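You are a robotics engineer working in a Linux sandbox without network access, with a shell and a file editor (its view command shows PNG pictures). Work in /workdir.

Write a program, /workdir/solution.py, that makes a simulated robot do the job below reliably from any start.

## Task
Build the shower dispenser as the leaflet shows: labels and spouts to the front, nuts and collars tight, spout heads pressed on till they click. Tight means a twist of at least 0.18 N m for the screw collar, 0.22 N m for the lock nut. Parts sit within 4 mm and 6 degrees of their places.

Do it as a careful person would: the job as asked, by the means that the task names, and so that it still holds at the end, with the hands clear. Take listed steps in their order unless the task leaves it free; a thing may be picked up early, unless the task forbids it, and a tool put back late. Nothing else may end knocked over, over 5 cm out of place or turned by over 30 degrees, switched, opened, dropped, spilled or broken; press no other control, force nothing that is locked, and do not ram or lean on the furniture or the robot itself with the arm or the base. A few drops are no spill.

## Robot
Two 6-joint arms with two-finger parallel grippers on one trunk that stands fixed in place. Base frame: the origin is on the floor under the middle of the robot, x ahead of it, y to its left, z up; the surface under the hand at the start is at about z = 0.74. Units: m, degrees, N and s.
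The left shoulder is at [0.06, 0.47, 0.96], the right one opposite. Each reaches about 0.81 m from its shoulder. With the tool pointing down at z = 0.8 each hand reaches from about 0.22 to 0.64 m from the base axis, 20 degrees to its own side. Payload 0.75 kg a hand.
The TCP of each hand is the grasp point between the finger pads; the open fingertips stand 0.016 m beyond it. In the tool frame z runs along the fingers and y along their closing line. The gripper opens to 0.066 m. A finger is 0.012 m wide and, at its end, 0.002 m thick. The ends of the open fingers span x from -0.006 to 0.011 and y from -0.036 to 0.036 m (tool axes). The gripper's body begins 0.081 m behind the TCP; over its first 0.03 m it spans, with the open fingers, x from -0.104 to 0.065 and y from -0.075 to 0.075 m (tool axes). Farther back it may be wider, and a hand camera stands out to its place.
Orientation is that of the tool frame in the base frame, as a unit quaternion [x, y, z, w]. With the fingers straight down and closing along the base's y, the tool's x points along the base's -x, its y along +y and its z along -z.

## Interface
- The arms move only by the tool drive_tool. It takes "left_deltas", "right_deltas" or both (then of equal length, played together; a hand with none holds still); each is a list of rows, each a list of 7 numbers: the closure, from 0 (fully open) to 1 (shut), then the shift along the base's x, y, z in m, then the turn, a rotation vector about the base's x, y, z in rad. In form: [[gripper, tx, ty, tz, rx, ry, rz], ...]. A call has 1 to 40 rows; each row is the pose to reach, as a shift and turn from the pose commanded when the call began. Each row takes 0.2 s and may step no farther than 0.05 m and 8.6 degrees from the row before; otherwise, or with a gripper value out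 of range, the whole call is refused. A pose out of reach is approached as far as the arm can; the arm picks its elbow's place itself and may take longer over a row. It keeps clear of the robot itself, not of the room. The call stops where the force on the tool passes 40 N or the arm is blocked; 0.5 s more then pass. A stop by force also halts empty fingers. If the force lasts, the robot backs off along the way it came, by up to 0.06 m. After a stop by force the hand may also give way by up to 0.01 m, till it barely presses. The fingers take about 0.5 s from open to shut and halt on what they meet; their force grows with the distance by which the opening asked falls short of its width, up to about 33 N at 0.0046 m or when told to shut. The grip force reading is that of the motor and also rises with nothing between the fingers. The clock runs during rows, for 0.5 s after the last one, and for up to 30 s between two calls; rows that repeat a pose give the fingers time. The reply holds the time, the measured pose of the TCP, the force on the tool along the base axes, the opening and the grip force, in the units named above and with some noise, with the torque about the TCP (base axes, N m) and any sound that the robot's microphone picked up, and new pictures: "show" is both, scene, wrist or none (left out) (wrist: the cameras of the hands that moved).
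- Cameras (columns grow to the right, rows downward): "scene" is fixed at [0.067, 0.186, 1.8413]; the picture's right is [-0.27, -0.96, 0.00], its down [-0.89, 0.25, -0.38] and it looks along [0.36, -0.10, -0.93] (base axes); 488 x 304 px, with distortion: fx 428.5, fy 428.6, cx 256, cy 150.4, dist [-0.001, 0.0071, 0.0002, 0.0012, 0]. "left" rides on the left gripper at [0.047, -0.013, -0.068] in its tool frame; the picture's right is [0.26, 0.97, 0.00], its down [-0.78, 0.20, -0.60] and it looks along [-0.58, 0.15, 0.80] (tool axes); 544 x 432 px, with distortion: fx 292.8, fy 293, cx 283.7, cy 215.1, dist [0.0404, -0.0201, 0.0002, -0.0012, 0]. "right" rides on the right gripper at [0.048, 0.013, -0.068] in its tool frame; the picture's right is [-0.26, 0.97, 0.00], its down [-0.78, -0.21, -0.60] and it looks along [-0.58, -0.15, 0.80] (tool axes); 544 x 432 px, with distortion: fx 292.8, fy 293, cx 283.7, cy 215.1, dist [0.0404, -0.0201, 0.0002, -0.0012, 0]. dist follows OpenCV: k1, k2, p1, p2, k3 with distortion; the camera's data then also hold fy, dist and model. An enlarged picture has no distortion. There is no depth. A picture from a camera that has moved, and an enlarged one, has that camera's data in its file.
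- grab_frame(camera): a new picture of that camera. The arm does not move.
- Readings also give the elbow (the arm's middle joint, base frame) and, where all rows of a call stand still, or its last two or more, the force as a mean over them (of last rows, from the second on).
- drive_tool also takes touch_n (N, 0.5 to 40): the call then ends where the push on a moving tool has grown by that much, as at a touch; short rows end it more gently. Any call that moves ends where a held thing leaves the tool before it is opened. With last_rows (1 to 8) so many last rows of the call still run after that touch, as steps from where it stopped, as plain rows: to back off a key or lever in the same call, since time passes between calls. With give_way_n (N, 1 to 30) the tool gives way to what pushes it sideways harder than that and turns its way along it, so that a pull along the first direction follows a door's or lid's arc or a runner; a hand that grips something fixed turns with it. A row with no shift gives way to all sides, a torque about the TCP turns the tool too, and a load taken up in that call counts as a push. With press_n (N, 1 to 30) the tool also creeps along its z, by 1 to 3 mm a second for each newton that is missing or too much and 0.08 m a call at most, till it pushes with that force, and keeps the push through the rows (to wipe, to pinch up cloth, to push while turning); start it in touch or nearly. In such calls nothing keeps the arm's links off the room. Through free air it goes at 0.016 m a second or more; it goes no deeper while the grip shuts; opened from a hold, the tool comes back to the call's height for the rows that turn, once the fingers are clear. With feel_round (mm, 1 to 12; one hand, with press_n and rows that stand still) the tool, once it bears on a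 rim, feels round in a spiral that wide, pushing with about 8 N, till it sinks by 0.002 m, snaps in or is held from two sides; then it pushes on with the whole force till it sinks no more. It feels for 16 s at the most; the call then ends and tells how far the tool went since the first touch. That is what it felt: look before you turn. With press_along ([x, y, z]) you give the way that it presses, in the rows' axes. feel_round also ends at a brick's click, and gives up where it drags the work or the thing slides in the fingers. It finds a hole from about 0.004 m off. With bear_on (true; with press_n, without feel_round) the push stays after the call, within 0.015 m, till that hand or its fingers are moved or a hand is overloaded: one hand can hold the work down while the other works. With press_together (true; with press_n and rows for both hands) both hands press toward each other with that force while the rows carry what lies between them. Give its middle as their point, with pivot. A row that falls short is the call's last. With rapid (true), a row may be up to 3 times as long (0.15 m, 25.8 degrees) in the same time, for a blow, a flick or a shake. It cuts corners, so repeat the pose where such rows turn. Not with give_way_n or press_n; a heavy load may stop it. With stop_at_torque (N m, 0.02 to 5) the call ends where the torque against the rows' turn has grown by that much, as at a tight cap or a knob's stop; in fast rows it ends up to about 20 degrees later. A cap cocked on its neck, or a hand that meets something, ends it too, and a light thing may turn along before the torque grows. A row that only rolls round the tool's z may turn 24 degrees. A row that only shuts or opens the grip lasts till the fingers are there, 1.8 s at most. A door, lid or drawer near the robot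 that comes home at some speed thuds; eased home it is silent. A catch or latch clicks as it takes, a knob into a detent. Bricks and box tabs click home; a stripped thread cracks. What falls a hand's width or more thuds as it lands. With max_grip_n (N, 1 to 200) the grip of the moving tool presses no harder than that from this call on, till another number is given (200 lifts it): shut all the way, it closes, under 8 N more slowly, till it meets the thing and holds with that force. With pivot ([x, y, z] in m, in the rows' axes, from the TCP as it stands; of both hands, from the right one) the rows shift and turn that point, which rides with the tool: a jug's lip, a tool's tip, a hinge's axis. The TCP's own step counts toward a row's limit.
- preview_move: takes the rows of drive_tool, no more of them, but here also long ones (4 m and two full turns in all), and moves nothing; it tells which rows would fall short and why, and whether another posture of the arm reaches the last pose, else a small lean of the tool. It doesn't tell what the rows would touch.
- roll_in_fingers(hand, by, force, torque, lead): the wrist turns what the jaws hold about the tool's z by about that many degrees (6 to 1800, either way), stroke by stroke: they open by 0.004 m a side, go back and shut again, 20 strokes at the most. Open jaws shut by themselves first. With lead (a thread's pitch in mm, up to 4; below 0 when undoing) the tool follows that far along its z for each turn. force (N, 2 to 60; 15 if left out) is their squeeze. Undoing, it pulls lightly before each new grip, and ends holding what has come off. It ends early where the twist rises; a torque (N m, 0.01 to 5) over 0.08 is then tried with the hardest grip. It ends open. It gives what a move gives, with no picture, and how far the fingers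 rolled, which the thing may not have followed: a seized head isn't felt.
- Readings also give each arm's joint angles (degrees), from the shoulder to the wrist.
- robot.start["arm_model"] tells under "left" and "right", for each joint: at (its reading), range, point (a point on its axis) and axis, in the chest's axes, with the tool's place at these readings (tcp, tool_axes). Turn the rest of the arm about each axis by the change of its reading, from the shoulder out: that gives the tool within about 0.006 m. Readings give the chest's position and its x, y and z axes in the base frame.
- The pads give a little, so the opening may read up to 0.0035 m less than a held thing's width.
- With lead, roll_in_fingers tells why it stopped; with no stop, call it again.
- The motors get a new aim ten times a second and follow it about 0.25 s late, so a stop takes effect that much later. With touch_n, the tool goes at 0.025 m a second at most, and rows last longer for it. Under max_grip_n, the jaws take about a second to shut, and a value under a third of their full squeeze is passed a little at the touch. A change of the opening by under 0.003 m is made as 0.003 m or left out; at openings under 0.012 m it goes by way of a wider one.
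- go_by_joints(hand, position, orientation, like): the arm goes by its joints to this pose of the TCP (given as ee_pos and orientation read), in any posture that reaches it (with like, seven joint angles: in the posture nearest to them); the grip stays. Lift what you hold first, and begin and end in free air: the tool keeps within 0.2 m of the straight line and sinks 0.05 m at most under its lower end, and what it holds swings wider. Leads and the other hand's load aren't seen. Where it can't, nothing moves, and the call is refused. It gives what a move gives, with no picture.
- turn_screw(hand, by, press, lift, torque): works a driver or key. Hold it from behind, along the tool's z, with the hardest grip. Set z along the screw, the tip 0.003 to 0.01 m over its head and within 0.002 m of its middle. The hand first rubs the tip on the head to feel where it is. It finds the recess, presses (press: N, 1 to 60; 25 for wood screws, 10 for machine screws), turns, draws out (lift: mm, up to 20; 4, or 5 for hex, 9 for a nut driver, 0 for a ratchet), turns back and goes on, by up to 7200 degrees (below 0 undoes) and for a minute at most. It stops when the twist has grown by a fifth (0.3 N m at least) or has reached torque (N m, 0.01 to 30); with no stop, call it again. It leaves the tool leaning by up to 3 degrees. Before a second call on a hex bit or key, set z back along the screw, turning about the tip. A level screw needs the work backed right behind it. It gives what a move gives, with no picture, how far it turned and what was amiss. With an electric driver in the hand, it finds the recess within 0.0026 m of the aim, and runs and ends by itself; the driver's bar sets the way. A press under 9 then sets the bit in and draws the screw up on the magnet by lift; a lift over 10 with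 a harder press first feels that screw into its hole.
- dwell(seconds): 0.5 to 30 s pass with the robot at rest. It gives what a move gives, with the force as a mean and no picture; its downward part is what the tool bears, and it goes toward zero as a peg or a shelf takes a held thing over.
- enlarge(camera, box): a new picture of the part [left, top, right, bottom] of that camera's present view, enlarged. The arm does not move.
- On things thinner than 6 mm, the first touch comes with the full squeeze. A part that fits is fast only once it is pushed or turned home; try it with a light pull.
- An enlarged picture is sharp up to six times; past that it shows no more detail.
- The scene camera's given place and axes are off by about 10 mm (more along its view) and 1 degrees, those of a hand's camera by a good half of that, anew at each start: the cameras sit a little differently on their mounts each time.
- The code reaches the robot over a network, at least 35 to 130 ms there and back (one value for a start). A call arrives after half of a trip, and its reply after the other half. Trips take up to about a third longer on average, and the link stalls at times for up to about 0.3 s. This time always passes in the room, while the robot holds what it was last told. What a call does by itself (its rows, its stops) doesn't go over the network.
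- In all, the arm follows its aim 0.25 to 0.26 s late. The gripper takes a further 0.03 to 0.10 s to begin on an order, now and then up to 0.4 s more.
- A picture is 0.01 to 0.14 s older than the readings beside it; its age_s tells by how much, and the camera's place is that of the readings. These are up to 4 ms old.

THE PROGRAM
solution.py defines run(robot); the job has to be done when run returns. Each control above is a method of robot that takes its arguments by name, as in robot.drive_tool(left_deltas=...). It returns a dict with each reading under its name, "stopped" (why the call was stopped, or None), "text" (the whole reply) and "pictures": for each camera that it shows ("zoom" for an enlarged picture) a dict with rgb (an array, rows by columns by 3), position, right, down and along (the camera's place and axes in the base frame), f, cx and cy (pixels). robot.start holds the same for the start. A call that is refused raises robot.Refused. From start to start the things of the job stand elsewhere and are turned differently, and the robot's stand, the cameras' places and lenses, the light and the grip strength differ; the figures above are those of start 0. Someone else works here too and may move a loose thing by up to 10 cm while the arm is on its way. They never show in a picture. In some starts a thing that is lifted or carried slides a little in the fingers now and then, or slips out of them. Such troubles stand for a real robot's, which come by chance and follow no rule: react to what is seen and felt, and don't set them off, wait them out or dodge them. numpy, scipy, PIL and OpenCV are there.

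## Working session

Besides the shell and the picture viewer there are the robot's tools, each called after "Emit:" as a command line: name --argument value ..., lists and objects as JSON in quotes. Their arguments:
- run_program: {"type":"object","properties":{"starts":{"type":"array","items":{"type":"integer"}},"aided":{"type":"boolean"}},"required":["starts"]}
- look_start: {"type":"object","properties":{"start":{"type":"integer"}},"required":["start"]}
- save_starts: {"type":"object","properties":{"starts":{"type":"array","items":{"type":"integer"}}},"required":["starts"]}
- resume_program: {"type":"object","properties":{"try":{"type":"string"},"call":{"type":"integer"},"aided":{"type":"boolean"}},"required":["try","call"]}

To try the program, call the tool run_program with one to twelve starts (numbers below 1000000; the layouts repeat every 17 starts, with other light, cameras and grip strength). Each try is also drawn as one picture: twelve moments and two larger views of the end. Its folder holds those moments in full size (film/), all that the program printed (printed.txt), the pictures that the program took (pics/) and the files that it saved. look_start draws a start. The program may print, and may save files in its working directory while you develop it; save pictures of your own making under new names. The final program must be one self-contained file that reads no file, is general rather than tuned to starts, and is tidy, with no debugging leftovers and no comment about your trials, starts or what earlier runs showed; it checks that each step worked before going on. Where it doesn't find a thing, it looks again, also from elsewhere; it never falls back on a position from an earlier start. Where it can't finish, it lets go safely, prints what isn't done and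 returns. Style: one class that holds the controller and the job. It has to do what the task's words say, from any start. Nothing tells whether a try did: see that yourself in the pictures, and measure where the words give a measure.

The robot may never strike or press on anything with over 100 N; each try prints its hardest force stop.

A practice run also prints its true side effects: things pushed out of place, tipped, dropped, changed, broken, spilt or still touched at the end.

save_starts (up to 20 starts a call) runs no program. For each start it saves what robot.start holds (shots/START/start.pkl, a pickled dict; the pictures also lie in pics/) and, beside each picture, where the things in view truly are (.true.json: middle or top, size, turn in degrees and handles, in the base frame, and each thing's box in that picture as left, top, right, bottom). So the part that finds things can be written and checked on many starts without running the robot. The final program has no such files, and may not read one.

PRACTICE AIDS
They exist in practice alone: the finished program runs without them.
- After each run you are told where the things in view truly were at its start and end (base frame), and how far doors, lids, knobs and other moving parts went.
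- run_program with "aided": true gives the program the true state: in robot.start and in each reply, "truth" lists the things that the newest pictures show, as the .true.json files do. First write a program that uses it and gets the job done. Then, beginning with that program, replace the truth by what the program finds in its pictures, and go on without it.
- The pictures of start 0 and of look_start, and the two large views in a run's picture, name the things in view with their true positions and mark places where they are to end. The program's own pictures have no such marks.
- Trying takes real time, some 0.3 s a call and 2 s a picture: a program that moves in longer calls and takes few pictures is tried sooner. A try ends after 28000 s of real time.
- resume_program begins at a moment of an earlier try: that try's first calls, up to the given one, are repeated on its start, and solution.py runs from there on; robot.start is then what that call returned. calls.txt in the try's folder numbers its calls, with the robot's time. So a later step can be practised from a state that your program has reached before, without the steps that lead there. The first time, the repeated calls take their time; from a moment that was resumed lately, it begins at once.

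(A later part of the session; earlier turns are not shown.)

```bash
cd /workdir && cat src/g_find.py src/h_ctrl.py
```

```text
# ---------------------------------------------------------------- finding things on the table

CELL = 2 * MM


def level_grid(middle, half, cell):
    """The places of a grid on the table: rows run along x, columns along y."""
    axes = [centre + np.arange(-round(size / cell), round(size / cell) + 1) * cell for centre, size in zip(middle, half)]
    return np.stack(np.meshgrid(*axes, indexing="ij"), -1)


def from_above(view, grid, height, blur=0.7):
    """The picture's colours laid on a level grid, and where the picture shows that grid."""
    pixels = pixels_of(view, np.concatenate([grid, np.full_like(grid[..., :1], height)], -1))
    return colours(view, pixels, blur), shows(view, pixels)


def rough_base(view):
    """The score and pose of the best match for the base's dark outline."""
    cell = 3 * MM
    grid = level_grid((0.48, 0), (0.33, 0.55), cell)
    picture, seen = from_above(view, grid, TABLE + 0.01)
    if seen.sum() < 500:
        return 0.0, None
    grey = picture.mean(2)
    dark = np.clip((0.7 - grey / np.percentile(grey[seen], 65)) / 0.2, 0, 1)
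    votes = np.where(seen, 2 * dark - 1, 0).astype(np.float32)
    around = level_grid((0, 0), (0.2, 0.2), cell) / MM
    matches = []
    for yaw in np.arange(-24, 25, 3) * DEG:
        x, y = np.moveaxis(around @ turn_z(yaw)[:2, :2], -1, 0)
        inside = (abs(x + 37) < 74) & (abs(y) < 151)
        beside = ~inside & (x > -127) & (x < 37) & (abs(y) < 170)
        scores = cv2.filter2D(votes, -1, inside / inside.sum() - 0.6 * beside / beside.sum(), borderType=0)
        matches.append((float(scores.max()), *grid.reshape(-1, 2)[scores.argmax()], yaw))
    score, x, y, yaw = max(matches)
    return score, flat(x, y, yaw)


def shadows(things, grid, height, eye):
    """Where on a level grid the things stand, or hide it from the eye."""
    mask = np.zeros(grid.shape[:2], np.uint8)
    for corners in (apply(one.pose, hull) for one in things for hull in one.shape.hulls):
        if corners[:, 2].max() > max(height - 8 * MM, TABLE + 1 * MM):
            stretch = (eye[2] - height) / (eye[2] - np.clip(corners[:, 2:], height, eye[2] - 0.02))
            cells = (eye[:2] + (corners[:, :2] - eye[:2]) * stretch - grid[0, 0]) / CELL
            cv2.fillConvexPoly(mask, cv2.convexHull(np.round(cells[:, ::-1]).astype(np.int32)), 1)
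    return mask > 0


def tints_of(view, rgb):
    return np.log((rgb + 6) / (view.white + 6))


def fuse_level(views, things, grid, height):
    """Edge directions (as doubled angles), tints and coverage at one height, from all views together."""
    total = np.zeros(grid.shape[:2], np.float32)
    edges, tints = total.astype(np.complex64), np.dstack([total] * 3)
    for view in views:
        eye = view.camera[:3, 3]
        weight = np.minimum(0.3 * (eye[2] - height) / ((eye[2] - height) ** 2 + ((grid - eye[:2]) ** 2).sum(2)), 1) ** 4
        rows, columns = (np.flatnonzero(weight.max(axis) > 0.03) for axis in (1, 0))
        if min(len(rows), len(columns)) < 3 or eye[2] < height + 0.03:
            continue
        part = np.s_[rows[0]:rows[-1] + 1, columns[0]:columns[-1] + 1]
        picture, seen = from_above(view, grid[part], height)
        weight = weight[part] * cv2.erode(np.uint8(seen & ~shadows(things, grid[part], height, eye)), None)
        picture = tints_of(view, picture)
        slope = ((cv2.Scharr(picture, -1, 0, 1) + 1j * cv2.Scharr(picture, -1, 1, 0)) ** 2).mean(2)
        edges[part] += weight * slope / (abs(slope) + 0.64)
        tints[part] += weight[..., None] * picture
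        total[part] += weight
    return edges / (total + 0.02), tints / (total[..., None] + 1e-6), total / (total + 0.02)


def likeness(tints, tint):
    """From 0 to 1; the brightness may differ more than the hue."""
    miss = tints - tint
    return np.exp(-miss.mean(-1) ** 2 / 0.18 - miss.var(-1) / 0.025)


def summed_at(field, points, gains):
    """For each place of a grid, the weighted sum of a field at these offsets from it."""
    cells = np.round(points[:, :2] / CELL).astype(int)
    pad, total = abs(cells).max(), np.zeros(field.shape, np.float32)
    padded = np.pad(field.astype(np.float32), pad)
    for (row, column), gain in zip(cells + pad, gains):
        total = cv2.scaleAdd(padded[row:row + total.shape[0], column:column + total.shape[1]], gain, total)
    return total


def likely_poses(views, things, grid, sort, stance, count):
    """The best scores and poses of a part in this stance, by its level edges and its tints."""
    points, ways = visible_edges(sort.shape, stance, UP)
    points, ways = apply(stance, points), ways @ stance[:3, :3].T
    level = np.flatnonzero(abs(unit(ways)[:, 2]) < 0.1)
    level = level[::1 + len(level) // 130]
    points, angles = points[level], np.arctan2(ways[level, 1], ways[level, 0])
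    layers, patches = [], []
    for step in set(np.round(points[:, 2] / (3 * MM))):
        own = np.round(points[:, 2] / (3 * MM)) == step
        edges = fuse_level(views, things, grid, TABLE + points[own, 2].mean())[0]
        layers += [(cv2.GaussianBlur(part, (0, 0), 0.6), own, wave) for part, wave in ((edges.real, np.cos), (edges.imag, np.sin))]
    for tint, spots in sort.patches:
        spots = apply(stance, spots)
        _, tints, cover = fuse_level(views, things, grid, TABLE + spots[:, 2].mean())
        patches.append((likeness(tints, tint) * cover, spots))
    best, yaws = np.zeros(grid.shape[:2]), np.zeros(grid.shape[:2])
    for yaw in np.arange(-sort.period / 2 * DEG, sort.period / 2 * DEG, 2 * CELL / np.hypot(*points[:, :2].T).max()):
        score = sum(summed_at(field, points[own] @ turn_z(yaw).T, -wave(2 * (angles[own] + yaw)) / len(points))
                    for field, own, wave in layers)
        for field, spots in patches:
            score *= summed_at(field, spots @ turn_z(yaw).T, np.full(len(spots), 1 / len(spots))) ** (0.5 / len(patches))
        yaws[score > best] = yaw
        best = np.maximum(best, score)
    found = []
    for _ in range(count):
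        cell = np.unravel_index(best.argmax(), best.shape)
        found.append((best[cell], flat(*grid[cell], yaws[cell]) @ stance))
        best[np.linalg.norm(grid - grid[cell], axis=2) < 0.024] = 0
    return found


def best_views(views, things, part, count):
    """The views that show most of a part, and from nearest."""
    def worth(view):
        points, eye = apply(part.pose, part.shape.points[::3]), view.camera[:3, 3]
        seen = shows(view, pixels_of(view, points)) & ~hidden_among(things, points, eye)
        return seen.mean() / norm(points.mean(0) - eye) ** 2

    return sorted(views, key=worth, reverse=True)[:count]


def hidden_among(things, points, eye):
    backs = [(one.shape, inverse(one.pose)) for one in things]
    return np.any([hidden_by(shape, apply(back, points), apply(back, eye)) for shape, back in backs], 0)


def label_signs(view, things, flask):
    """What a picture says for (above zero) or against each face of a flask being paler where the label goes."""
    eye, signs = view.camera[:3, 3], np.zeros(4)
    hue = flask.sort.patches[0][0] - flask.sort.patches[0][0].mean()
    spots = np.array([[(-24.5, y, z) for y in range(-12, 13, 4) for z in heights]
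                      for heights in (range(59, 88, 7), range(24, 45, 5))]) * MM
    for face in range(4):
        pose = flask.pose @ frame(axes=turn_z(face * np.pi / 2))
        points = apply(pose, spots)
        slant, pixels = unit(points[0, 0] - eye) @ pose[:3, 0], pixels_of(view, points)
        seen = shows(view, pixels) & ~hidden_among(things, points.reshape(-1, 3), eye).reshape(2, -1)
        if slant > 0.2 and seen.sum(1).min() > 8:
            strength = tints_of(view, colours(view, pixels)) @ hue / (hue @ hue)
            upper, lower = (np.median(each[own]) for each, own in zip(strength, seen))
            signs[face] = slant * seen.mean() * np.clip(lower, 0, 1) * np.clip((lower - upper - 0.35) / 0.2, -1, 1)
    return signs
# ---------------------------------------------------------------- the controller and the job

class DispenserJob:
    """Drives the two arms, keeps track of where things are, and builds the dispenser.

    A step that does not work out raises RuntimeError.
    """

    def __init__(self, robot):
        self.robot = robot
        self.reply, self.joints, self.sounds = None, {}, []
        self.loads = {hand: None for hand in HANDS}
        self.note(robot.start)
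        self.aims = {hand: self.joints[hand] - slackness(hand, self.joints[hand])[0] for hand in HANDS}
        self.closures = {hand: 0.0 for hand in HANDS}
        self.errors = {hand: np.zeros(len(ERROR_SPREAD)) for hand in HANDS}
        self.mounts = {}
        for hand in HANDS:
            picture = robot.start["pictures"][hand]
            camera = frame(picture["position"], np.c_[picture["right"], picture["down"], picture["along"]])
            self.mounts[hand] = inverse(forward(hand, self.joints[hand])) @ camera
        self.base = None
        self.sightings, self.whites = [], {}
        self.things = [thing("table", TABLE_TOP, flat(0, 0)), thing("platform", PLATFORM, flat(0, 0))]
        self.unknown = [thing("anything on the table", TABLE_LOAD, flat(0, 0))]
        self.random = np.random.default_rng(0)

    # ------------------------------------------------------------ where the hands are

    def note(self, reply):
        if "left_ee_pos" in reply:
            self.reply = reply
            self.sounds += [reply["heard"]] if reply.get("heard") else []
            self.joints = {hand: read_joints(reply, hand) for hand in HANDS}
            for hand, load in self.loads.items():
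                if load:
                    load.part.pose = self.tool(hand) @ load.hold
        return reply

    def true_joints(self, hand, joints):
        return joints + joint_errors(hand, joints, self.errors[hand])

    def tool(self, hand, joints=None):
        """The tool's true pose at these readings."""
        return forward(hand, self.true_joints(hand, self.joints[hand] if joints is None else joints))

    def opening(self, hand):
        return self.reply[hand + "_gripper_width"]

    def mount(self, hand):
        return self.mounts[hand] @ nudge(self.errors[hand][12:])

    def joints_for(self, hand, pose, like=None):
        """The readings at which the tool truly has this pose; None if it is out of reach."""
        joints = backward(hand, pose, like)
        if joints is None:
            return None
        joints = joints - joint_errors(hand, joints, self.errors[hand])
        return joints if within_limits(joints) else None

    # ------------------------------------------------------------ moving

    def aims_along(self, hand, path, lead):
        """Aims, a row apart, that lead the joints along a path, each ahead of its joint by the friction's play."""
        aims, last = [self.aims[hand]], self.joints[hand]
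        for joints in path:
            sag, play = slackness(hand, joints)
            way, rest = np.where(abs(lead) > 0.2 * DEG, lead, joints - last), joints - sag + lead
            moved = abs(way) > 0.04 * DEG
            aim = np.where(moved, rest + np.sign(way) * play, np.clip(aims[-1], rest - play, rest + play))
            last = np.where(moved, joints, last)
            aims += joint_path(hand, aims[-1], aim, 0.042)
        return aims

    def drive(self, paths, free=True, lead=0.0, **options):
        """Follow paths of joint readings; free says that the hands end up touching nothing."""
        aims = {hand: self.aims_along(hand, path, lead) for hand, path in paths.items()}
        length = max(len(each) for each in aims.values())
        for first in range(0, length - 1, 40):
            for hand, each in aims.items():
                poses = [forward(hand, aim) for aim in (each + each[-1:] * (length - len(each)))[first:first + 41]]
                options[hand + "_deltas"] = [
                    [self.closures[hand], *(pose - poses[0])[:3, 3].tolist(), *rotvec(pose @ inverse(poses[0])).tolist()]
                    for pose in poses[1:]]
            try:
                reply = self.note(self.robot.drive_tool(**options))
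            except self.robot.Refused as refusal:
                raise RuntimeError("a move was refused: %s" % refusal)
            if reply["stopped"]:
                break
        for hand, path in paths.items():
            sag, play = slackness(hand, self.joints[hand])
            aim = aims[hand][-1] + free * LEARNING * (self.joints[hand] - path[-1])
            play = 0 if reply["stopped"] else play + 0.5 * DEG if free else np.pi
            self.aims[hand] = np.clip(aim, self.joints[hand] - sag - play, self.joints[hand] - sag + play)
        return reply

    def push(self, hand):
        """How hard the hand bears down, by what the shoulder and the elbow feel beyond their friction."""
        joints = self.joints[hand]
        felt = np.r_[self.reply[hand + "_ft_force"], self.reply[hand + "_moment"]]
        torques = felt @ jacobian(hand, joints, chain(hand, joints)[1])
        levers = np.maximum(-jacobian(hand, joints)[2, 1:3], 0.15)
        return float(((-torques[1:3] - SINKING_FRICTION) / levers).max())

    def swing(self, goals, **options):
        """Move one or both hands by their joints to these readings."""
        count = max(len(joint_path(hand, self.joints[hand], goal)) for hand, goal in goals.items())
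        return self.drive({hand: joint_path(hand, self.joints[hand], goal, count=count) + [goal]
                           for hand, goal in goals.items()}, **options)

    def set_fingers(self, openings, **options):
        for hand, opening in openings.items():
            self.closures[hand] = float(np.clip(1 - opening / FULL_OPENING, 0, 1))
        return self.drive({hand: [self.joints[hand]] * 3 for hand in openings}, free=False, **options)

    # ------------------------------------------------------------ looking

    def look(self, hand, box=None):
        """A picture from this hand's camera, or an enlarged part of it."""
        if box is None:
            picture = self.note(self.robot.grab_frame(camera=hand))["pictures"][hand]
        else:
            picture = self.robot.enlarge(camera=hand, box=[int(side) for side in box])["pictures"]["zoom"]
        return self.locate_view(make_view(picture, hand, self.joints[hand], self.opening(hand)))

    def locate_view(self, view):
        view.camera = self.tool(view.hand, view.joints) @ self.mount(view.hand)
        view.white = self.whites.get(view.hand)
        mask_fingers(view, self.mounts[view.hand])
        return view

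    def viewpoint(self, hand, point, axes, distance, slope=(-0.02, -0.42)):
        """The pose with these axes from which the camera shows a point at this distance and slope."""
        spot = apply(self.mount(hand), unit(np.r_[slope, 1.0]) * distance)
        return frame(point - axes @ spot, axes)

    def peer(self, spot, hands=HANDS, side=None):
        """A picture of a spot from some free place, as nearly as can be from a side if one is given."""
        goals = []
        for _ in range(4000):
            hand = hands[self.random.integers(len(hands))]
            heading = np.arctan2(*(spot - shoulder_of(hand))[1::-1])
            yaw, lean, toward = self.random.uniform((-110, 0, -50), (110, 50, 50)) * DEG
            axes = tool_axes(heading + yaw, lean, heading + toward)
            pose = self.viewpoint(hand, spot, axes, self.random.uniform(0.2, 0.42))
            goal, eye = self.joints_for(hand, pose), (pose @ self.mount(hand))[:3, 3]
            if goal is None or goal[2] < 28 * DEG or pose[2, 3] > 1.12 or self.room(hand, goal) < 0.02:
                continue
            if not hidden_among(self.things, (spot + 0.04 * unit(eye - spot))[None], eye)[0]:
                goals.append((0 if side is None else unit(eye - spot) @ side, hand, goal))
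            if len(goals) == (1 if side is None else 60):
                break
        if not goals:
            raise RuntimeError("no place to look from")
        _, hand, goal = max(goals, key=lambda each: each[0])
        self.park(other_hand(hand))
        self.travel(hand, goal)
        return self.look(hand)

    # ------------------------------------------------------------ calibration

    def sight_base(self, view, spread, guess=None):
        """Fit the base in a picture; a good fit is kept for the calibration."""
        guess = self.base if guess is None else guess
        eye = view.camera[:3, 3]
        fit = fit_edges([(view, lambda values: visible_edges(BASE, guess @ nudge(values), eye),
                          lambda values: inverse(view.camera) @ guess @ nudge(values))], spread, 200)
        if fit.share < 0.45 or fit.count < 250:
            return None
        seen = inverse(view.camera) @ guess @ nudge(fit.values)
        covariance = 30 * np.linalg.inv(fit.information) + np.diag(np.r_[[0.2 * MM] * 3, [0.05 * DEG] * 3] ** 2)
        pose = view.camera @ seen
        slopes = np.kron(np.eye(2), pose[:3, :3].T) @ jacobian(view.hand, view.joints, pose[:3, 3])
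        covariance += slopes @ slopes.T * (0.1 * DEG) ** 2
        self.sightings.append(SimpleNamespace(hand=view.hand, joints=view.joints, seen=seen,
                                              weights=np.linalg.cholesky(np.linalg.inv(covariance)).T))
        return pose

    def calibrate(self):
        """Find the base's place and the arms' errors that explain all sightings of the base."""
        size = len(ERROR_SPREAD)
        prior = np.r_[np.zeros(3), np.tile(ERROR_SPREAD ** -2.0, 2)]
        for _ in range(6):
            information = np.diag(prior + 1e-6)
            push = -prior * np.r_[np.zeros(3), self.errors["left"], self.errors["right"]]
            for sighting in self.sightings:
                hand, joints = sighting.hand, sighting.joints
                pose = self.tool(hand, joints) @ self.mount(hand) @ sighting.seen
                local = np.kron(np.eye(2), pose[:3, :3].T)
                by_joint = local @ jacobian(hand, joints + self.errors[hand][:6], pose[:3, 3])
                slopes = np.zeros((6, len(prior)))
                slopes[:, :3] = -local[:, [0, 1, 5]]
                first = 3 + size * HANDS.index(hand)
                slopes[:, first:first + size] = np.c_[by_joint, by_joint * weight_torques(hand, joints),
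                                                      carry_over(inverse(sighting.seen))]
                slopes, miss = sighting.weights @ slopes, sighting.weights @ gap(pose, self.base)
                trust = (1 + miss @ miss / 25) ** -0.5
                information += trust * slopes.T @ slopes
                push += trust * miss @ slopes
            step = np.linalg.solve(information, push)
            self.base = flat(*(self.base[:2, 3] + step[:2]), yaw_of(self.base) + step[2])
            for hand, change in zip(HANDS, step[3:].reshape(2, size)):
                self.errors[hand] = self.errors[hand] + change

    def find_mounts(self):
        """Find where the cameras truly sit on the grippers."""
        self.swing({hand: self.joints_for(hand, frame((0.5, SIDE[hand] * 0.5, 1.08), tool_axes())) for hand in HANDS})
        views = []
        for opening in (0.034, 0.05, FULL_OPENING):
            self.set_fingers({hand: opening for hand in HANDS})
            views += [self.look(hand) for hand in HANDS]
        for hand in HANDS:
            self.mounts[hand], _ = find_mount([view for view in views if view.hand == hand], self.mounts[hand])

    def park_joints(self, hand):
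        return self.joints_for(hand, frame((0.3, SIDE[hand] * 0.47, 1.08), tool_axes()))

    def first_sight(self, hand):
        """Look for the base from above the table's middle until a picture shows it well."""
        side = SIDE[hand]
        wide = np.r_[8 * MM, 8 * MM, 12 * MM, 2.5 * DEG, 2.5 * DEG, 2 * DEG]
        spots = [(0.45, 0.0), (0.45, 0.1 * side), (0.5, -0.08 * side), (0.4, 0.2 * side), (0.55, 0.1 * side)]
        if self.base is not None:
            spots.insert(0, apply(self.base, (-0.035, 0, 0))[:2])
        for _ in range(8):
            spot = np.r_[spots.pop(0), TABLE]
            spots.append(spot[:2] + (0.02, 0.03 * side))
            poses = [self.viewpoint(hand, spot, tool_axes(-side * 12 * DEG, lean * DEG, -side * 60 * DEG), 0.38)
                     for lean in range(0, 60, 5)]
            goals = [self.joints_for(hand, pose) for pose in poses]
            self.swing({hand: next(goal for goal in goals if goal is not None and goal[2] > 30 * DEG)})
            view = self.look(hand)
            score, guess = rough_base(view)
            if score < 0.5:
                continue
            pose = self.sight_base(view, wide, guess) if score > 1.0 else None
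            if pose is not None:
                self.base = flat(*pose[:2, 3], yaw_of(pose)) if self.base is None else self.base
                self.calibrate()
                return
            spots.insert(0, apply(guess, (-0.035, 0, 0))[:2])
        raise RuntimeError("the dispenser's base was not found")

    def study_base(self, hand):
        """Look at the base from many postures and learn the arm's errors from it; gives the pictures."""
        views = []
        for _ in range(45):
            view = self.peer(apply(self.base, (-0.03, self.random.uniform(-0.05, 0.1) * SIDE[hand], 0.02)), [hand])
            if self.sight_base(view, np.r_[[4 * MM] * 3, [1 * DEG] * 3]) is not None:
                views.append(view)
                self.calibrate()
            if len(views) == 18:
                return views
        raise RuntimeError("the %s camera does not see the base well enough" % hand)

    def get_ready(self):
        """Learn the cameras' mounts, the arms' errors and the base's place; gives pictures taken on the way."""
        self.find_mounts()
        views = []
        for hand in HANDS:
            self.first_sight(hand)
            self.unknown[1:] = [thing("anything behind the base", BACKDROP, self.base @ frame((0.07, 0, 0), turn_y(30 * DEG)))]
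            views += self.study_base(hand)[::2]
            self.park(hand)
        self.things.append(thing("base", BASE, self.base))
        return [self.locate_view(view) for view in views]
```

```bash
cd /workdir && cat src/i_move.py src/j_work.py
```

```text
    # ------------------------------------------------------------ finding a way

    def obstacles(self, hand):
        load = self.loads[hand]
        return [one for one in self.things + self.unknown if not load or one is not load.part]

    def room(self, hand, joints):
        """The least room that the arm and its load have at these readings."""
        load = self.loads[hand]
        balls = arm_balls(hand, self.true_joints(hand, joints), load.width if load else self.opening(hand))
        if load:
            balls = np.r_[balls, shape_balls(load.part.shape, self.tool(hand, joints) @ load.hold)]
        return clearances(balls, self.obstacles(hand)).min()

    def stretch(self, hand, start, end):
        """Readings from start to end; a load stays upright on the way. None where that cannot be."""
        if not self.loads[hand]:
            return joint_path(hand, start, end)
        first, last = self.tool(hand, start), self.tool(hand, end)
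        wrists = [apply(pose, (0, 0, -TOOL_LENGTH)) for pose in (first, last)]
        yaw = yaw_of(last @ inverse(first))
        rest = rotvec(turn_z(-yaw) @ (last @ inverse(first))[:3, :3])
        for swing in (yaw, yaw - np.sign(yaw) * 2 * np.pi):
            count = 1 + int(max(norm(wrists[1] - wrists[0]) + 0.15 * abs(swing), 0.3 * (abs(swing) + norm(rest))) / 0.028)
            path = [start]
            for share in np.arange(1, count + 1) / count:
                axes = turn_z(share * swing) @ turn(share * rest) @ first[:3, :3]
                wrist = wrists[0] + share * (wrists[1] - wrists[0])
                joints = self.joints_for(hand, frame(wrist + TOOL_LENGTH * axes[:, 2], axes), path[-1])
                if joints is None or abs(joints - path[-1]).max() > 20 * DEG:
                    break
                path.append(joints)
            if len(path) > count and abs(path[-1] - end).max() < 2 * DEG:
                return path[1:-1] + [end]
        return None

    def lifted(self, hand, joints, height, aside=(0, 0, 0), yaw=0.0):
        """The readings with the tool raised to a height, drawn toward the shoulder where it must be."""
        pose = self.tool(hand, joints)
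        pose = frame(pose[:3, 3] + aside + max(0.0, height - pose[2, 3]) * UP, turn_z(yaw) @ pose[:3, :3])
        inward = unit((shoulder_of(hand) - pose[:3, 3]) * (1, 1, 0))
        for pull in np.arange(0, 0.2, 0.01):
            found = self.joints_for(hand, shifted(pose, pull * inward), joints)
            if found is not None and found[2] > 24 * DEG:
                return found
        return None

    def route(self, hand, start, goal, margins=(0.02, 0.012, 0.006), tries=150):
        """A path of readings that keeps clear of everything, by the first margin that it can; None if there is none."""
        ends = [(self.tool(hand, joints), self.room(hand, joints)) for joints in (start, goal)]

        def is_clear(joints, margin):
            pose = self.tool(hand, joints)
            aways = [(norm((pose - end)[:3, 3]) + 0.05 * norm((pose - end)[:3, :3]), room) for end, room in ends]
            return self.room(hand, joints) > min([margin] + [room - 2 * MM + 6 * margin * away for away, room in aways])

        def detours():
            yield []
            for height in np.arange(min(end[2, 3] for end, _ in ends) + 0.04, 1.16, 0.04):
                yield [self.lifted(hand, joints, height) for joints in (start, goal)]
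            for _ in range(tries):
                height, aside = self.random.uniform(0.9, 1.2), self.random.normal(0, (0.07, 0.1, 0))
                middle = self.lifted(hand, (start, goal)[self.random.integers(2)], height, aside, self.random.normal())
                raised = [self.lifted(hand, joints, self.random.uniform(height - 0.15, height)) for joints in (start, goal)]
                yield [raised[0], middle, raised[1]]

        for margin, stops in ((margin, stops) for margin in margins for stops in detours()):
            if any(stop is None for stop in stops) or not all(is_clear(stop, margin) for stop in stops):
                continue
            corners = [start] + stops + [goal]
            pieces = [self.stretch(hand, *pair) for pair in zip(corners, corners[1:])]
            if None in pieces:
                continue
            path = [joints for piece in pieces for joints in piece + piece[-1:]]
            if all(is_clear(joints, margin) and is_clear((joints + before) / 2, margin)
                   for before, joints in zip([start] + path, path)):
                return path
        return None

    def travel(self, hand, goal):
        """Go round everything to a pose or to joint readings."""
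        goal = self.joints_for(hand, goal) if goal.ndim == 2 else goal
        path = None if goal is None else self.route(hand, self.joints[hand], goal)
        if path is None:
            raise RuntimeError("no clear way for the %s arm" % hand)
        if self.drive({hand: path})["stopped"]:
            raise RuntimeError("the %s arm was stopped on its way" % hand)

    def line_to(self, hand, pose, step, start=None):
        """Readings along a straight line to a pose."""
        joints = self.joints[hand] if start is None else start
        first = self.tool(hand, joints)
        move = gap(first, pose)
        count, path = 1 + int(max(norm(move[:3]), 0.3 * norm(move[3:])) / step), []
        for share in np.arange(1, count + 1) / count:
            joints = self.joints_for(hand, first @ nudge(share * move), joints)
            if joints is None:
                raise RuntimeError("out of the %s arm's reach" % hand)
            path.append(joints)
        return path

    def glide(self, hand, pose, step=0.015, **options):
        path = self.line_to(hand, pose, step)
        return self.drive({hand: path + path[-1:]}, **options)

    def steady(self, hand, pose, point, tolerance, tries=4):
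        """Go to a pose again until a point of the tool stands over its place within the tolerance."""
        for _ in range(tries):
            miss = apply(self.tool(hand), point) - apply(pose, point)
            if norm(miss * (1, 1, 0.6)) < tolerance:
                break
            self.glide(hand, pose)

    def park(self, hand):
        if abs(self.joints[hand] - self.park_joints(hand)).max() > 5 * DEG:
            self.travel(hand, self.park_joints(hand))

    # ------------------------------------------------------------ choosing grasps

    def grasp_options(self, part, place, slack, keys=None, quick=False):
        """The cost, the best azimuth and the opening of every grasp that a hand can make on the part at this place."""
        sort, options = part.sort, {}
        near = [one for one in self.things + self.unknown if one is not part
                and distances(one.shape, apply(inverse(one.pose), place.pose[None, :3, 3]))[0] < 0.33]
        near.append(thing(part.name, part.shape, place.pose))
        for hand, (index, way) in itertools.product(HANDS, enumerate(sort.grips)):
            for lean, azimuth in itertools.product(way.leans, way.azimuths):
                key = (hand, index, lean, azimuth % sort.period)
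                if keys is not None and key not in keys:
                    continue
                pose = place.pose @ grasp_pose(way, azimuth, lean)
                cost, bound = way.cost + (lean / 45) ** 2, options.get(key, (np.inf,))[0]
                steps = []
                for shift in ((place.depth + HOVER) * UP, 0, -0.03 * pose[:3, 2], -STAND_OFF * pose[:3, 2]):
                    steps.append(self.joints_for(hand, shifted(pose, shift), steps[0] if steps else None))
                    cost += strain(steps[-1]) / 3
                    if cost >= bound:
                        break
                for joints in steps:
                    if not quick and cost < bound:
                        balls = arm_balls(hand, self.true_joints(hand, joints), gape(way, slack))
                        cost += crowding(balls, near) / 2
                if cost < bound:
                    options[key] = (cost, azimuth, gape(way, slack))
        return options

    def table_rests(self, part):
        """Free places on the table where a part can be set down for another grasp."""
        others = [one for one in self.things if one is not part and one.name != "table"]
        rests = []
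        for _ in range(1500):
            x, y = self.base[:2, 3] + self.random.uniform((-0.22, -0.42), (0.1, 0.42))
            pose = flat(x, y, self.random.uniform(-np.pi, np.pi))
            if x > 0.22 and clearances(shape_balls(part.shape, pose), others).min() > 0.02:
                rests.append(berth(pose))
        return rests[:160]

    def has_way(self, leg):
        """Whether the part can be carried as the leg plans it."""
        hand, way = leg.hand, leg.way
        ends = [shifted(place.pose @ grasp_pose(way, azimuth, leg.lean), (place.depth + HOVER) * UP)
                for place, azimuth in ((leg.part, leg.azimuth), (leg.place, leg.end_azimuth))]
        ends = [self.joints_for(hand, pose) for pose in ends]
        self.loads[hand] = SimpleNamespace(part=leg.part, width=way.width, hold=inverse(grasp_pose(way, leg.azimuth, leg.lean)))
        path = all(end is not None for end in ends) and self.route(hand, *ends, (0.012,), 15)
        self.loads[hand] = None
        return bool(path)

    def plan_leg(self, part, goal, rests=None):
        """The next carry that brings a part toward its goal: straight there, or to a rest on the way.

        Its cost is endless where there is none.
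        """
        def legs_between(starts, ends, place):
            return [SimpleNamespace(cost=starts[key][0] + ends[key][0] + part.failures.count((key[0], key[2])),
                                    part=part, hand=key[0], way=part.sort.grips[key[1]], lean=key[2],
                                    azimuth=starts[key][1], gape=starts[key][2], place=place, final=place is goal,
                                    end_azimuth=ends[key][1], span=ends[key][-1])
                    for key in starts if key in ends]

        def relays(rest, quick):
            options = self.grasp_options(part, rest, WIDE_SLACK, starts.keys() | ends.keys(), quick)
            onward = min(cheapest(legs_between(options, ends, goal)).cost, 40 + 50 * norm((rest.pose - goal.pose)[:2, 3]))
            legs = legs_between(starts, options, rest)
            for leg in legs:
                leg.cost += RELAY_COST + onward
            return legs

        def first_with_way(legs):
            return next(filter(self.has_way, sorted(legs, key=lambda leg: leg.cost)[:10]), cheapest([]))

        screwed = part.sort.thread and goal.rise
        ends = self.stroke_options(part, goal) if screwed else self.grasp_options(part, goal, NARROW_SLACK)
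        if screwed and is_started(part, goal):
            return cheapest(legs_between(ends, ends, goal))
        starts = self.grasp_options(part, part, WIDE_SLACK)
        for key, (cost, *rest) in self.grasp_options(part, part, NARROW_SLACK).items():
            starts.setdefault(key, (cost + 2, *rest))
        direct = first_with_way(legs_between(starts, ends, goal))
        if not starts or not ends or direct.cost < RELAY_COST + 2:
            return direct
        rests = sorted(self.table_rests(part) if rests is None else rests, key=lambda rest: cheapest(relays(rest, True)).cost)
        return cheapest([direct, first_with_way([leg for rest in rests[:12] for leg in relays(rest, False)])])
    # ------------------------------------------------------------ following parts in pictures

    def fit_thing(self, views, one, spread, about=None, guesses=60):
        """Fit a thing's edges; it may shift and turn about a frame, by default its own, with this spread."""
        about = one.pose if about is None else about
        inner = inverse(about) @ one.pose
        others = [(other.shape, other.pose) for other in self.things
                  if other is not one and other.name != "table"
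                  and norm((other.pose - one.pose)[:2, 3]) < 0.3]

        def pose(values):
            return about @ nudge(values) @ inner

        fit = fit_edges([(view, lambda values, view=view: visible_edges(one.shape, pose(values), view.camera[:3, 3], others),
                          lambda values, view=view: inverse(view.camera) @ pose(values)) for view in views],
                        spread, guesses)
        fit.pose = pose(fit.values)
        return fit

    def see_resting(self, view, part, spread=4 * MM, rise=0.7 * MM):
        """Note the pose of a part that stands upright about where it is thought to be."""
        turns = 0.01 * DEG if part.sort.period < 90 else spread / (0.03 + part.shape.high[1])
        fit = self.fit_thing([view], part, [spread, spread, rise, 0.2 * DEG, 0.2 * DEG, turns])
        if fit.share < 0.3:
            raise RuntimeError("the %s is not where it was" % part.name)
        part.pose = flat(*fit.pose[:2, 3], yaw_of(fit.pose), fit.pose[2, 3])

    def holds(self, hand):
        load = self.loads[hand]
        return bool(load) and self.opening(hand) > load.width - 1.5 * MM

    def see_load(self, hand):
        """Look how the part sits in the fingers; it is taken to have slid only where that fits clearly better."""
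        load = self.loads[hand]
        if not self.holds(hand):
            raise RuntimeError("the %s slipped out" % load.part.name)
        is_round = len(load.way.azimuths) > 2
        play = gap(load.spot, load.grasp @ load.hold @ load.spot) * (1, 0, 1, 0, 1, is_round)
        load.hold = inverse(load.grasp) @ load.spot @ nudge(play) @ inverse(load.spot)
        view = self.look(hand)
        firm, slid = (self.fit_thing([view], load.part, [shift * MM, 0.3 * MM, shift * MM, 0.25 * DEG, tilt * DEG,
                                                         (tilt if is_round else 0.4) * DEG], load.part.pose @ load.spot, 100)
                      for shift, tilt in ((0.7, 0.8), (3.5, 4)))
        fit = slid if slid.share > firm.share + 0.06 else firm
        if fit.share > 0.3:
            load.part.pose, load.hold = fit.pose, inverse(self.tool(hand)) @ fit.pose

    # ------------------------------------------------------------ picking and placing

    def reach_for(self, leg):
        """Bring the open fingers round a part, looking at it on the way."""
        part, hand, grasp = leg.part, leg.hand, grasp_pose(leg.way, leg.azimuth, leg.lean)
        if part.shape.high[1] > 0.05:
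            self.see_resting(self.peer(part.pose[:3, 3], [hand], UP), part)
        self.set_fingers({hand: leg.gape}, max_grip_n=200)
        self.travel(hand, part.pose @ grasp @ frame((0, 0, -STAND_OFF)))
        self.see_resting(self.look(hand), part)
        self.glide(hand, part.pose @ grasp @ frame((0, 0, -0.028)))
        self.see_resting(self.look(hand), part, 2 * MM)
        self.glide(hand, part.pose @ grasp, 8 * MM)
        self.steady(hand, part.pose @ grasp, leg.way.pads, 1.2 * MM, 2)
        if gap(self.tool(hand), part.pose @ grasp)[2] > 4 * MM:
            raise RuntimeError("the fingers do not get round the %s" % part.name)

    def pick(self, leg):
        part, hand, way, grasp = leg.part, leg.hand, leg.way, grasp_pose(leg.way, leg.azimuth, leg.lean)
        self.reach_for(leg)
        self.set_fingers({hand: 0})
        width, origin = self.opening(hand), berth(part.pose, part.depth)
        if not max(0.4 * MM, way.width - 5 * MM) < width < way.width + 2.5 * MM:
            raise RuntimeError("the fingers missed the %s" % part.name)
        self.loads[hand] = SimpleNamespace(part=part, way=way, width=width, origin=origin, grasp=grasp,
                                           hold=inverse(self.tool(hand)) @ part.pose,
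                                           spot=frame(axes=turn_z(leg.azimuth * DEG)) @ frame(way.point))
        self.glide(hand, shifted(origin.pose @ grasp, (part.depth + HOVER) * UP), 8 * MM)
        self.see_load(hand)

    def tool_for(self, hand, pose, height=0.0):
        """The tool's pose that puts the load at a pose, or so far above it."""
        return shifted(pose, height * UP) @ inverse(self.loads[hand].hold)

    def lower(self, hand, pose, depth):
        """Lower the load step by step till it touches; says whether it got down to the pose."""
        part = self.loads[hand].part
        height = aim = (part.pose - pose)[2, 3]
        while aim > -12 * MM:
            aim = min(max(height - 10 * MM, -3 * MM), aim - 2 * MM)
            self.glide(hand, self.tool_for(hand, pose, aim), 3 * MM, free=False)
            height, touches = (part.pose - pose)[2, 3], self.push(hand) > 2.5
            if not self.holds(hand):
                raise RuntimeError("the %s slipped out" % part.name)
            if touches or height < 1.5 * MM:
                break
        return height < min(3.5 * MM, 0.6 * depth or 1)

    def feel_round(self, hand):
        """Let the robot feel for the way in with the load that bears on a rim."""
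        self.glide(hand, shifted(self.tool(hand), 2 * MM * UP))
        self.note(self.robot.drive_tool(press_n=5, press_along=[0, 0, -1], feel_round=4,
                                        **{hand + "_deltas": [[1, 0, 0, 0, 0, 0, 0]] * 5}))
        self.aims[hand] = self.joints[hand] - slackness(hand, self.joints[hand])[0]

    def insert(self, hand, pose, depth):
        """Bring the load from above into its place; where it sticks, feel round, then lift it and look again."""
        load = self.loads[hand]
        for _ in range(3):
            self.see_load(hand)
            above = self.tool_for(hand, pose, depth + 3 * MM)
            self.glide(hand, above, 6 * MM)
            self.steady(hand, above, load.hold[:3, 3], 0.6 * MM, 3)
            if self.lower(hand, pose, depth):
                return
            self.feel_round(hand)
            if (load.part.pose - pose)[2, 3] < min(3.5 * MM, 0.6 * depth):
                return
            self.glide(hand, shifted(self.tool(hand), (depth + HOVER - (load.part.pose - pose)[2, 3]) * UP), 8 * MM)
        raise RuntimeError("the %s does not go into its place" % load.part.name)

    def let_go(self, hand, way):
        self.loads[hand] = None
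        self.set_fingers({hand: gape(way, NARROW_SLACK)})
        self.glide(hand, self.tool(hand) @ frame((0, 0, -0.03)), 8 * MM)
        self.glide(hand, self.tool(hand) @ frame((0, 0, 0.03 - STAND_OFF)))

    def press_on(self, hand, pose):
        """Press the load down, harder and harder, until it clicks."""
        for force in range(7, 26, 3):
            if "snap" in self.sounds:
                return
            goal = self.line_to(hand, self.tool_for(hand, pose), 1)[-1]
            lead = -force * jacobian(hand, goal, pose[:3, 3])[2] / STIFFNESS
            self.drive({hand: [goal] * 3}, free=False, lead=lead)
        if "snap" not in self.sounds:
            raise RuntimeError("the %s does not click" % self.loads[hand].part.name)

    def carry(self, leg):
        """Take a part to the leg's place, fasten it there if it is to be, and look how it sits."""
        part, hand, place = leg.part, leg.hand, leg.place
        pose = place.pose @ frame(axes=turn_z((leg.end_azimuth - leg.azimuth) * DEG))
        screwed = place.rise and part.sort.thread
        self.park(other_hand(hand))
        if screwed and is_started(part, place):
            part.pose = frame(part.pose[:3, 3], pose[:3, :3])
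            self.reach_for(leg)
        else:
            self.pick(leg)
            self.travel(hand, self.tool_for(hand, pose, place.depth + HOVER))
            self.sounds.clear()
            self.insert(hand, shifted(pose, place.rise * UP), place.depth - place.rise)
        if screwed:
            self.screw_on(leg)
        elif place.rise:
            self.press_on(hand, pose)
        self.let_go(hand, leg.way)
        part.pose, part.depth = pose, place.depth
        self.see_resting(self.look(hand), part, 2 * MM, 1.5 * MM)
```

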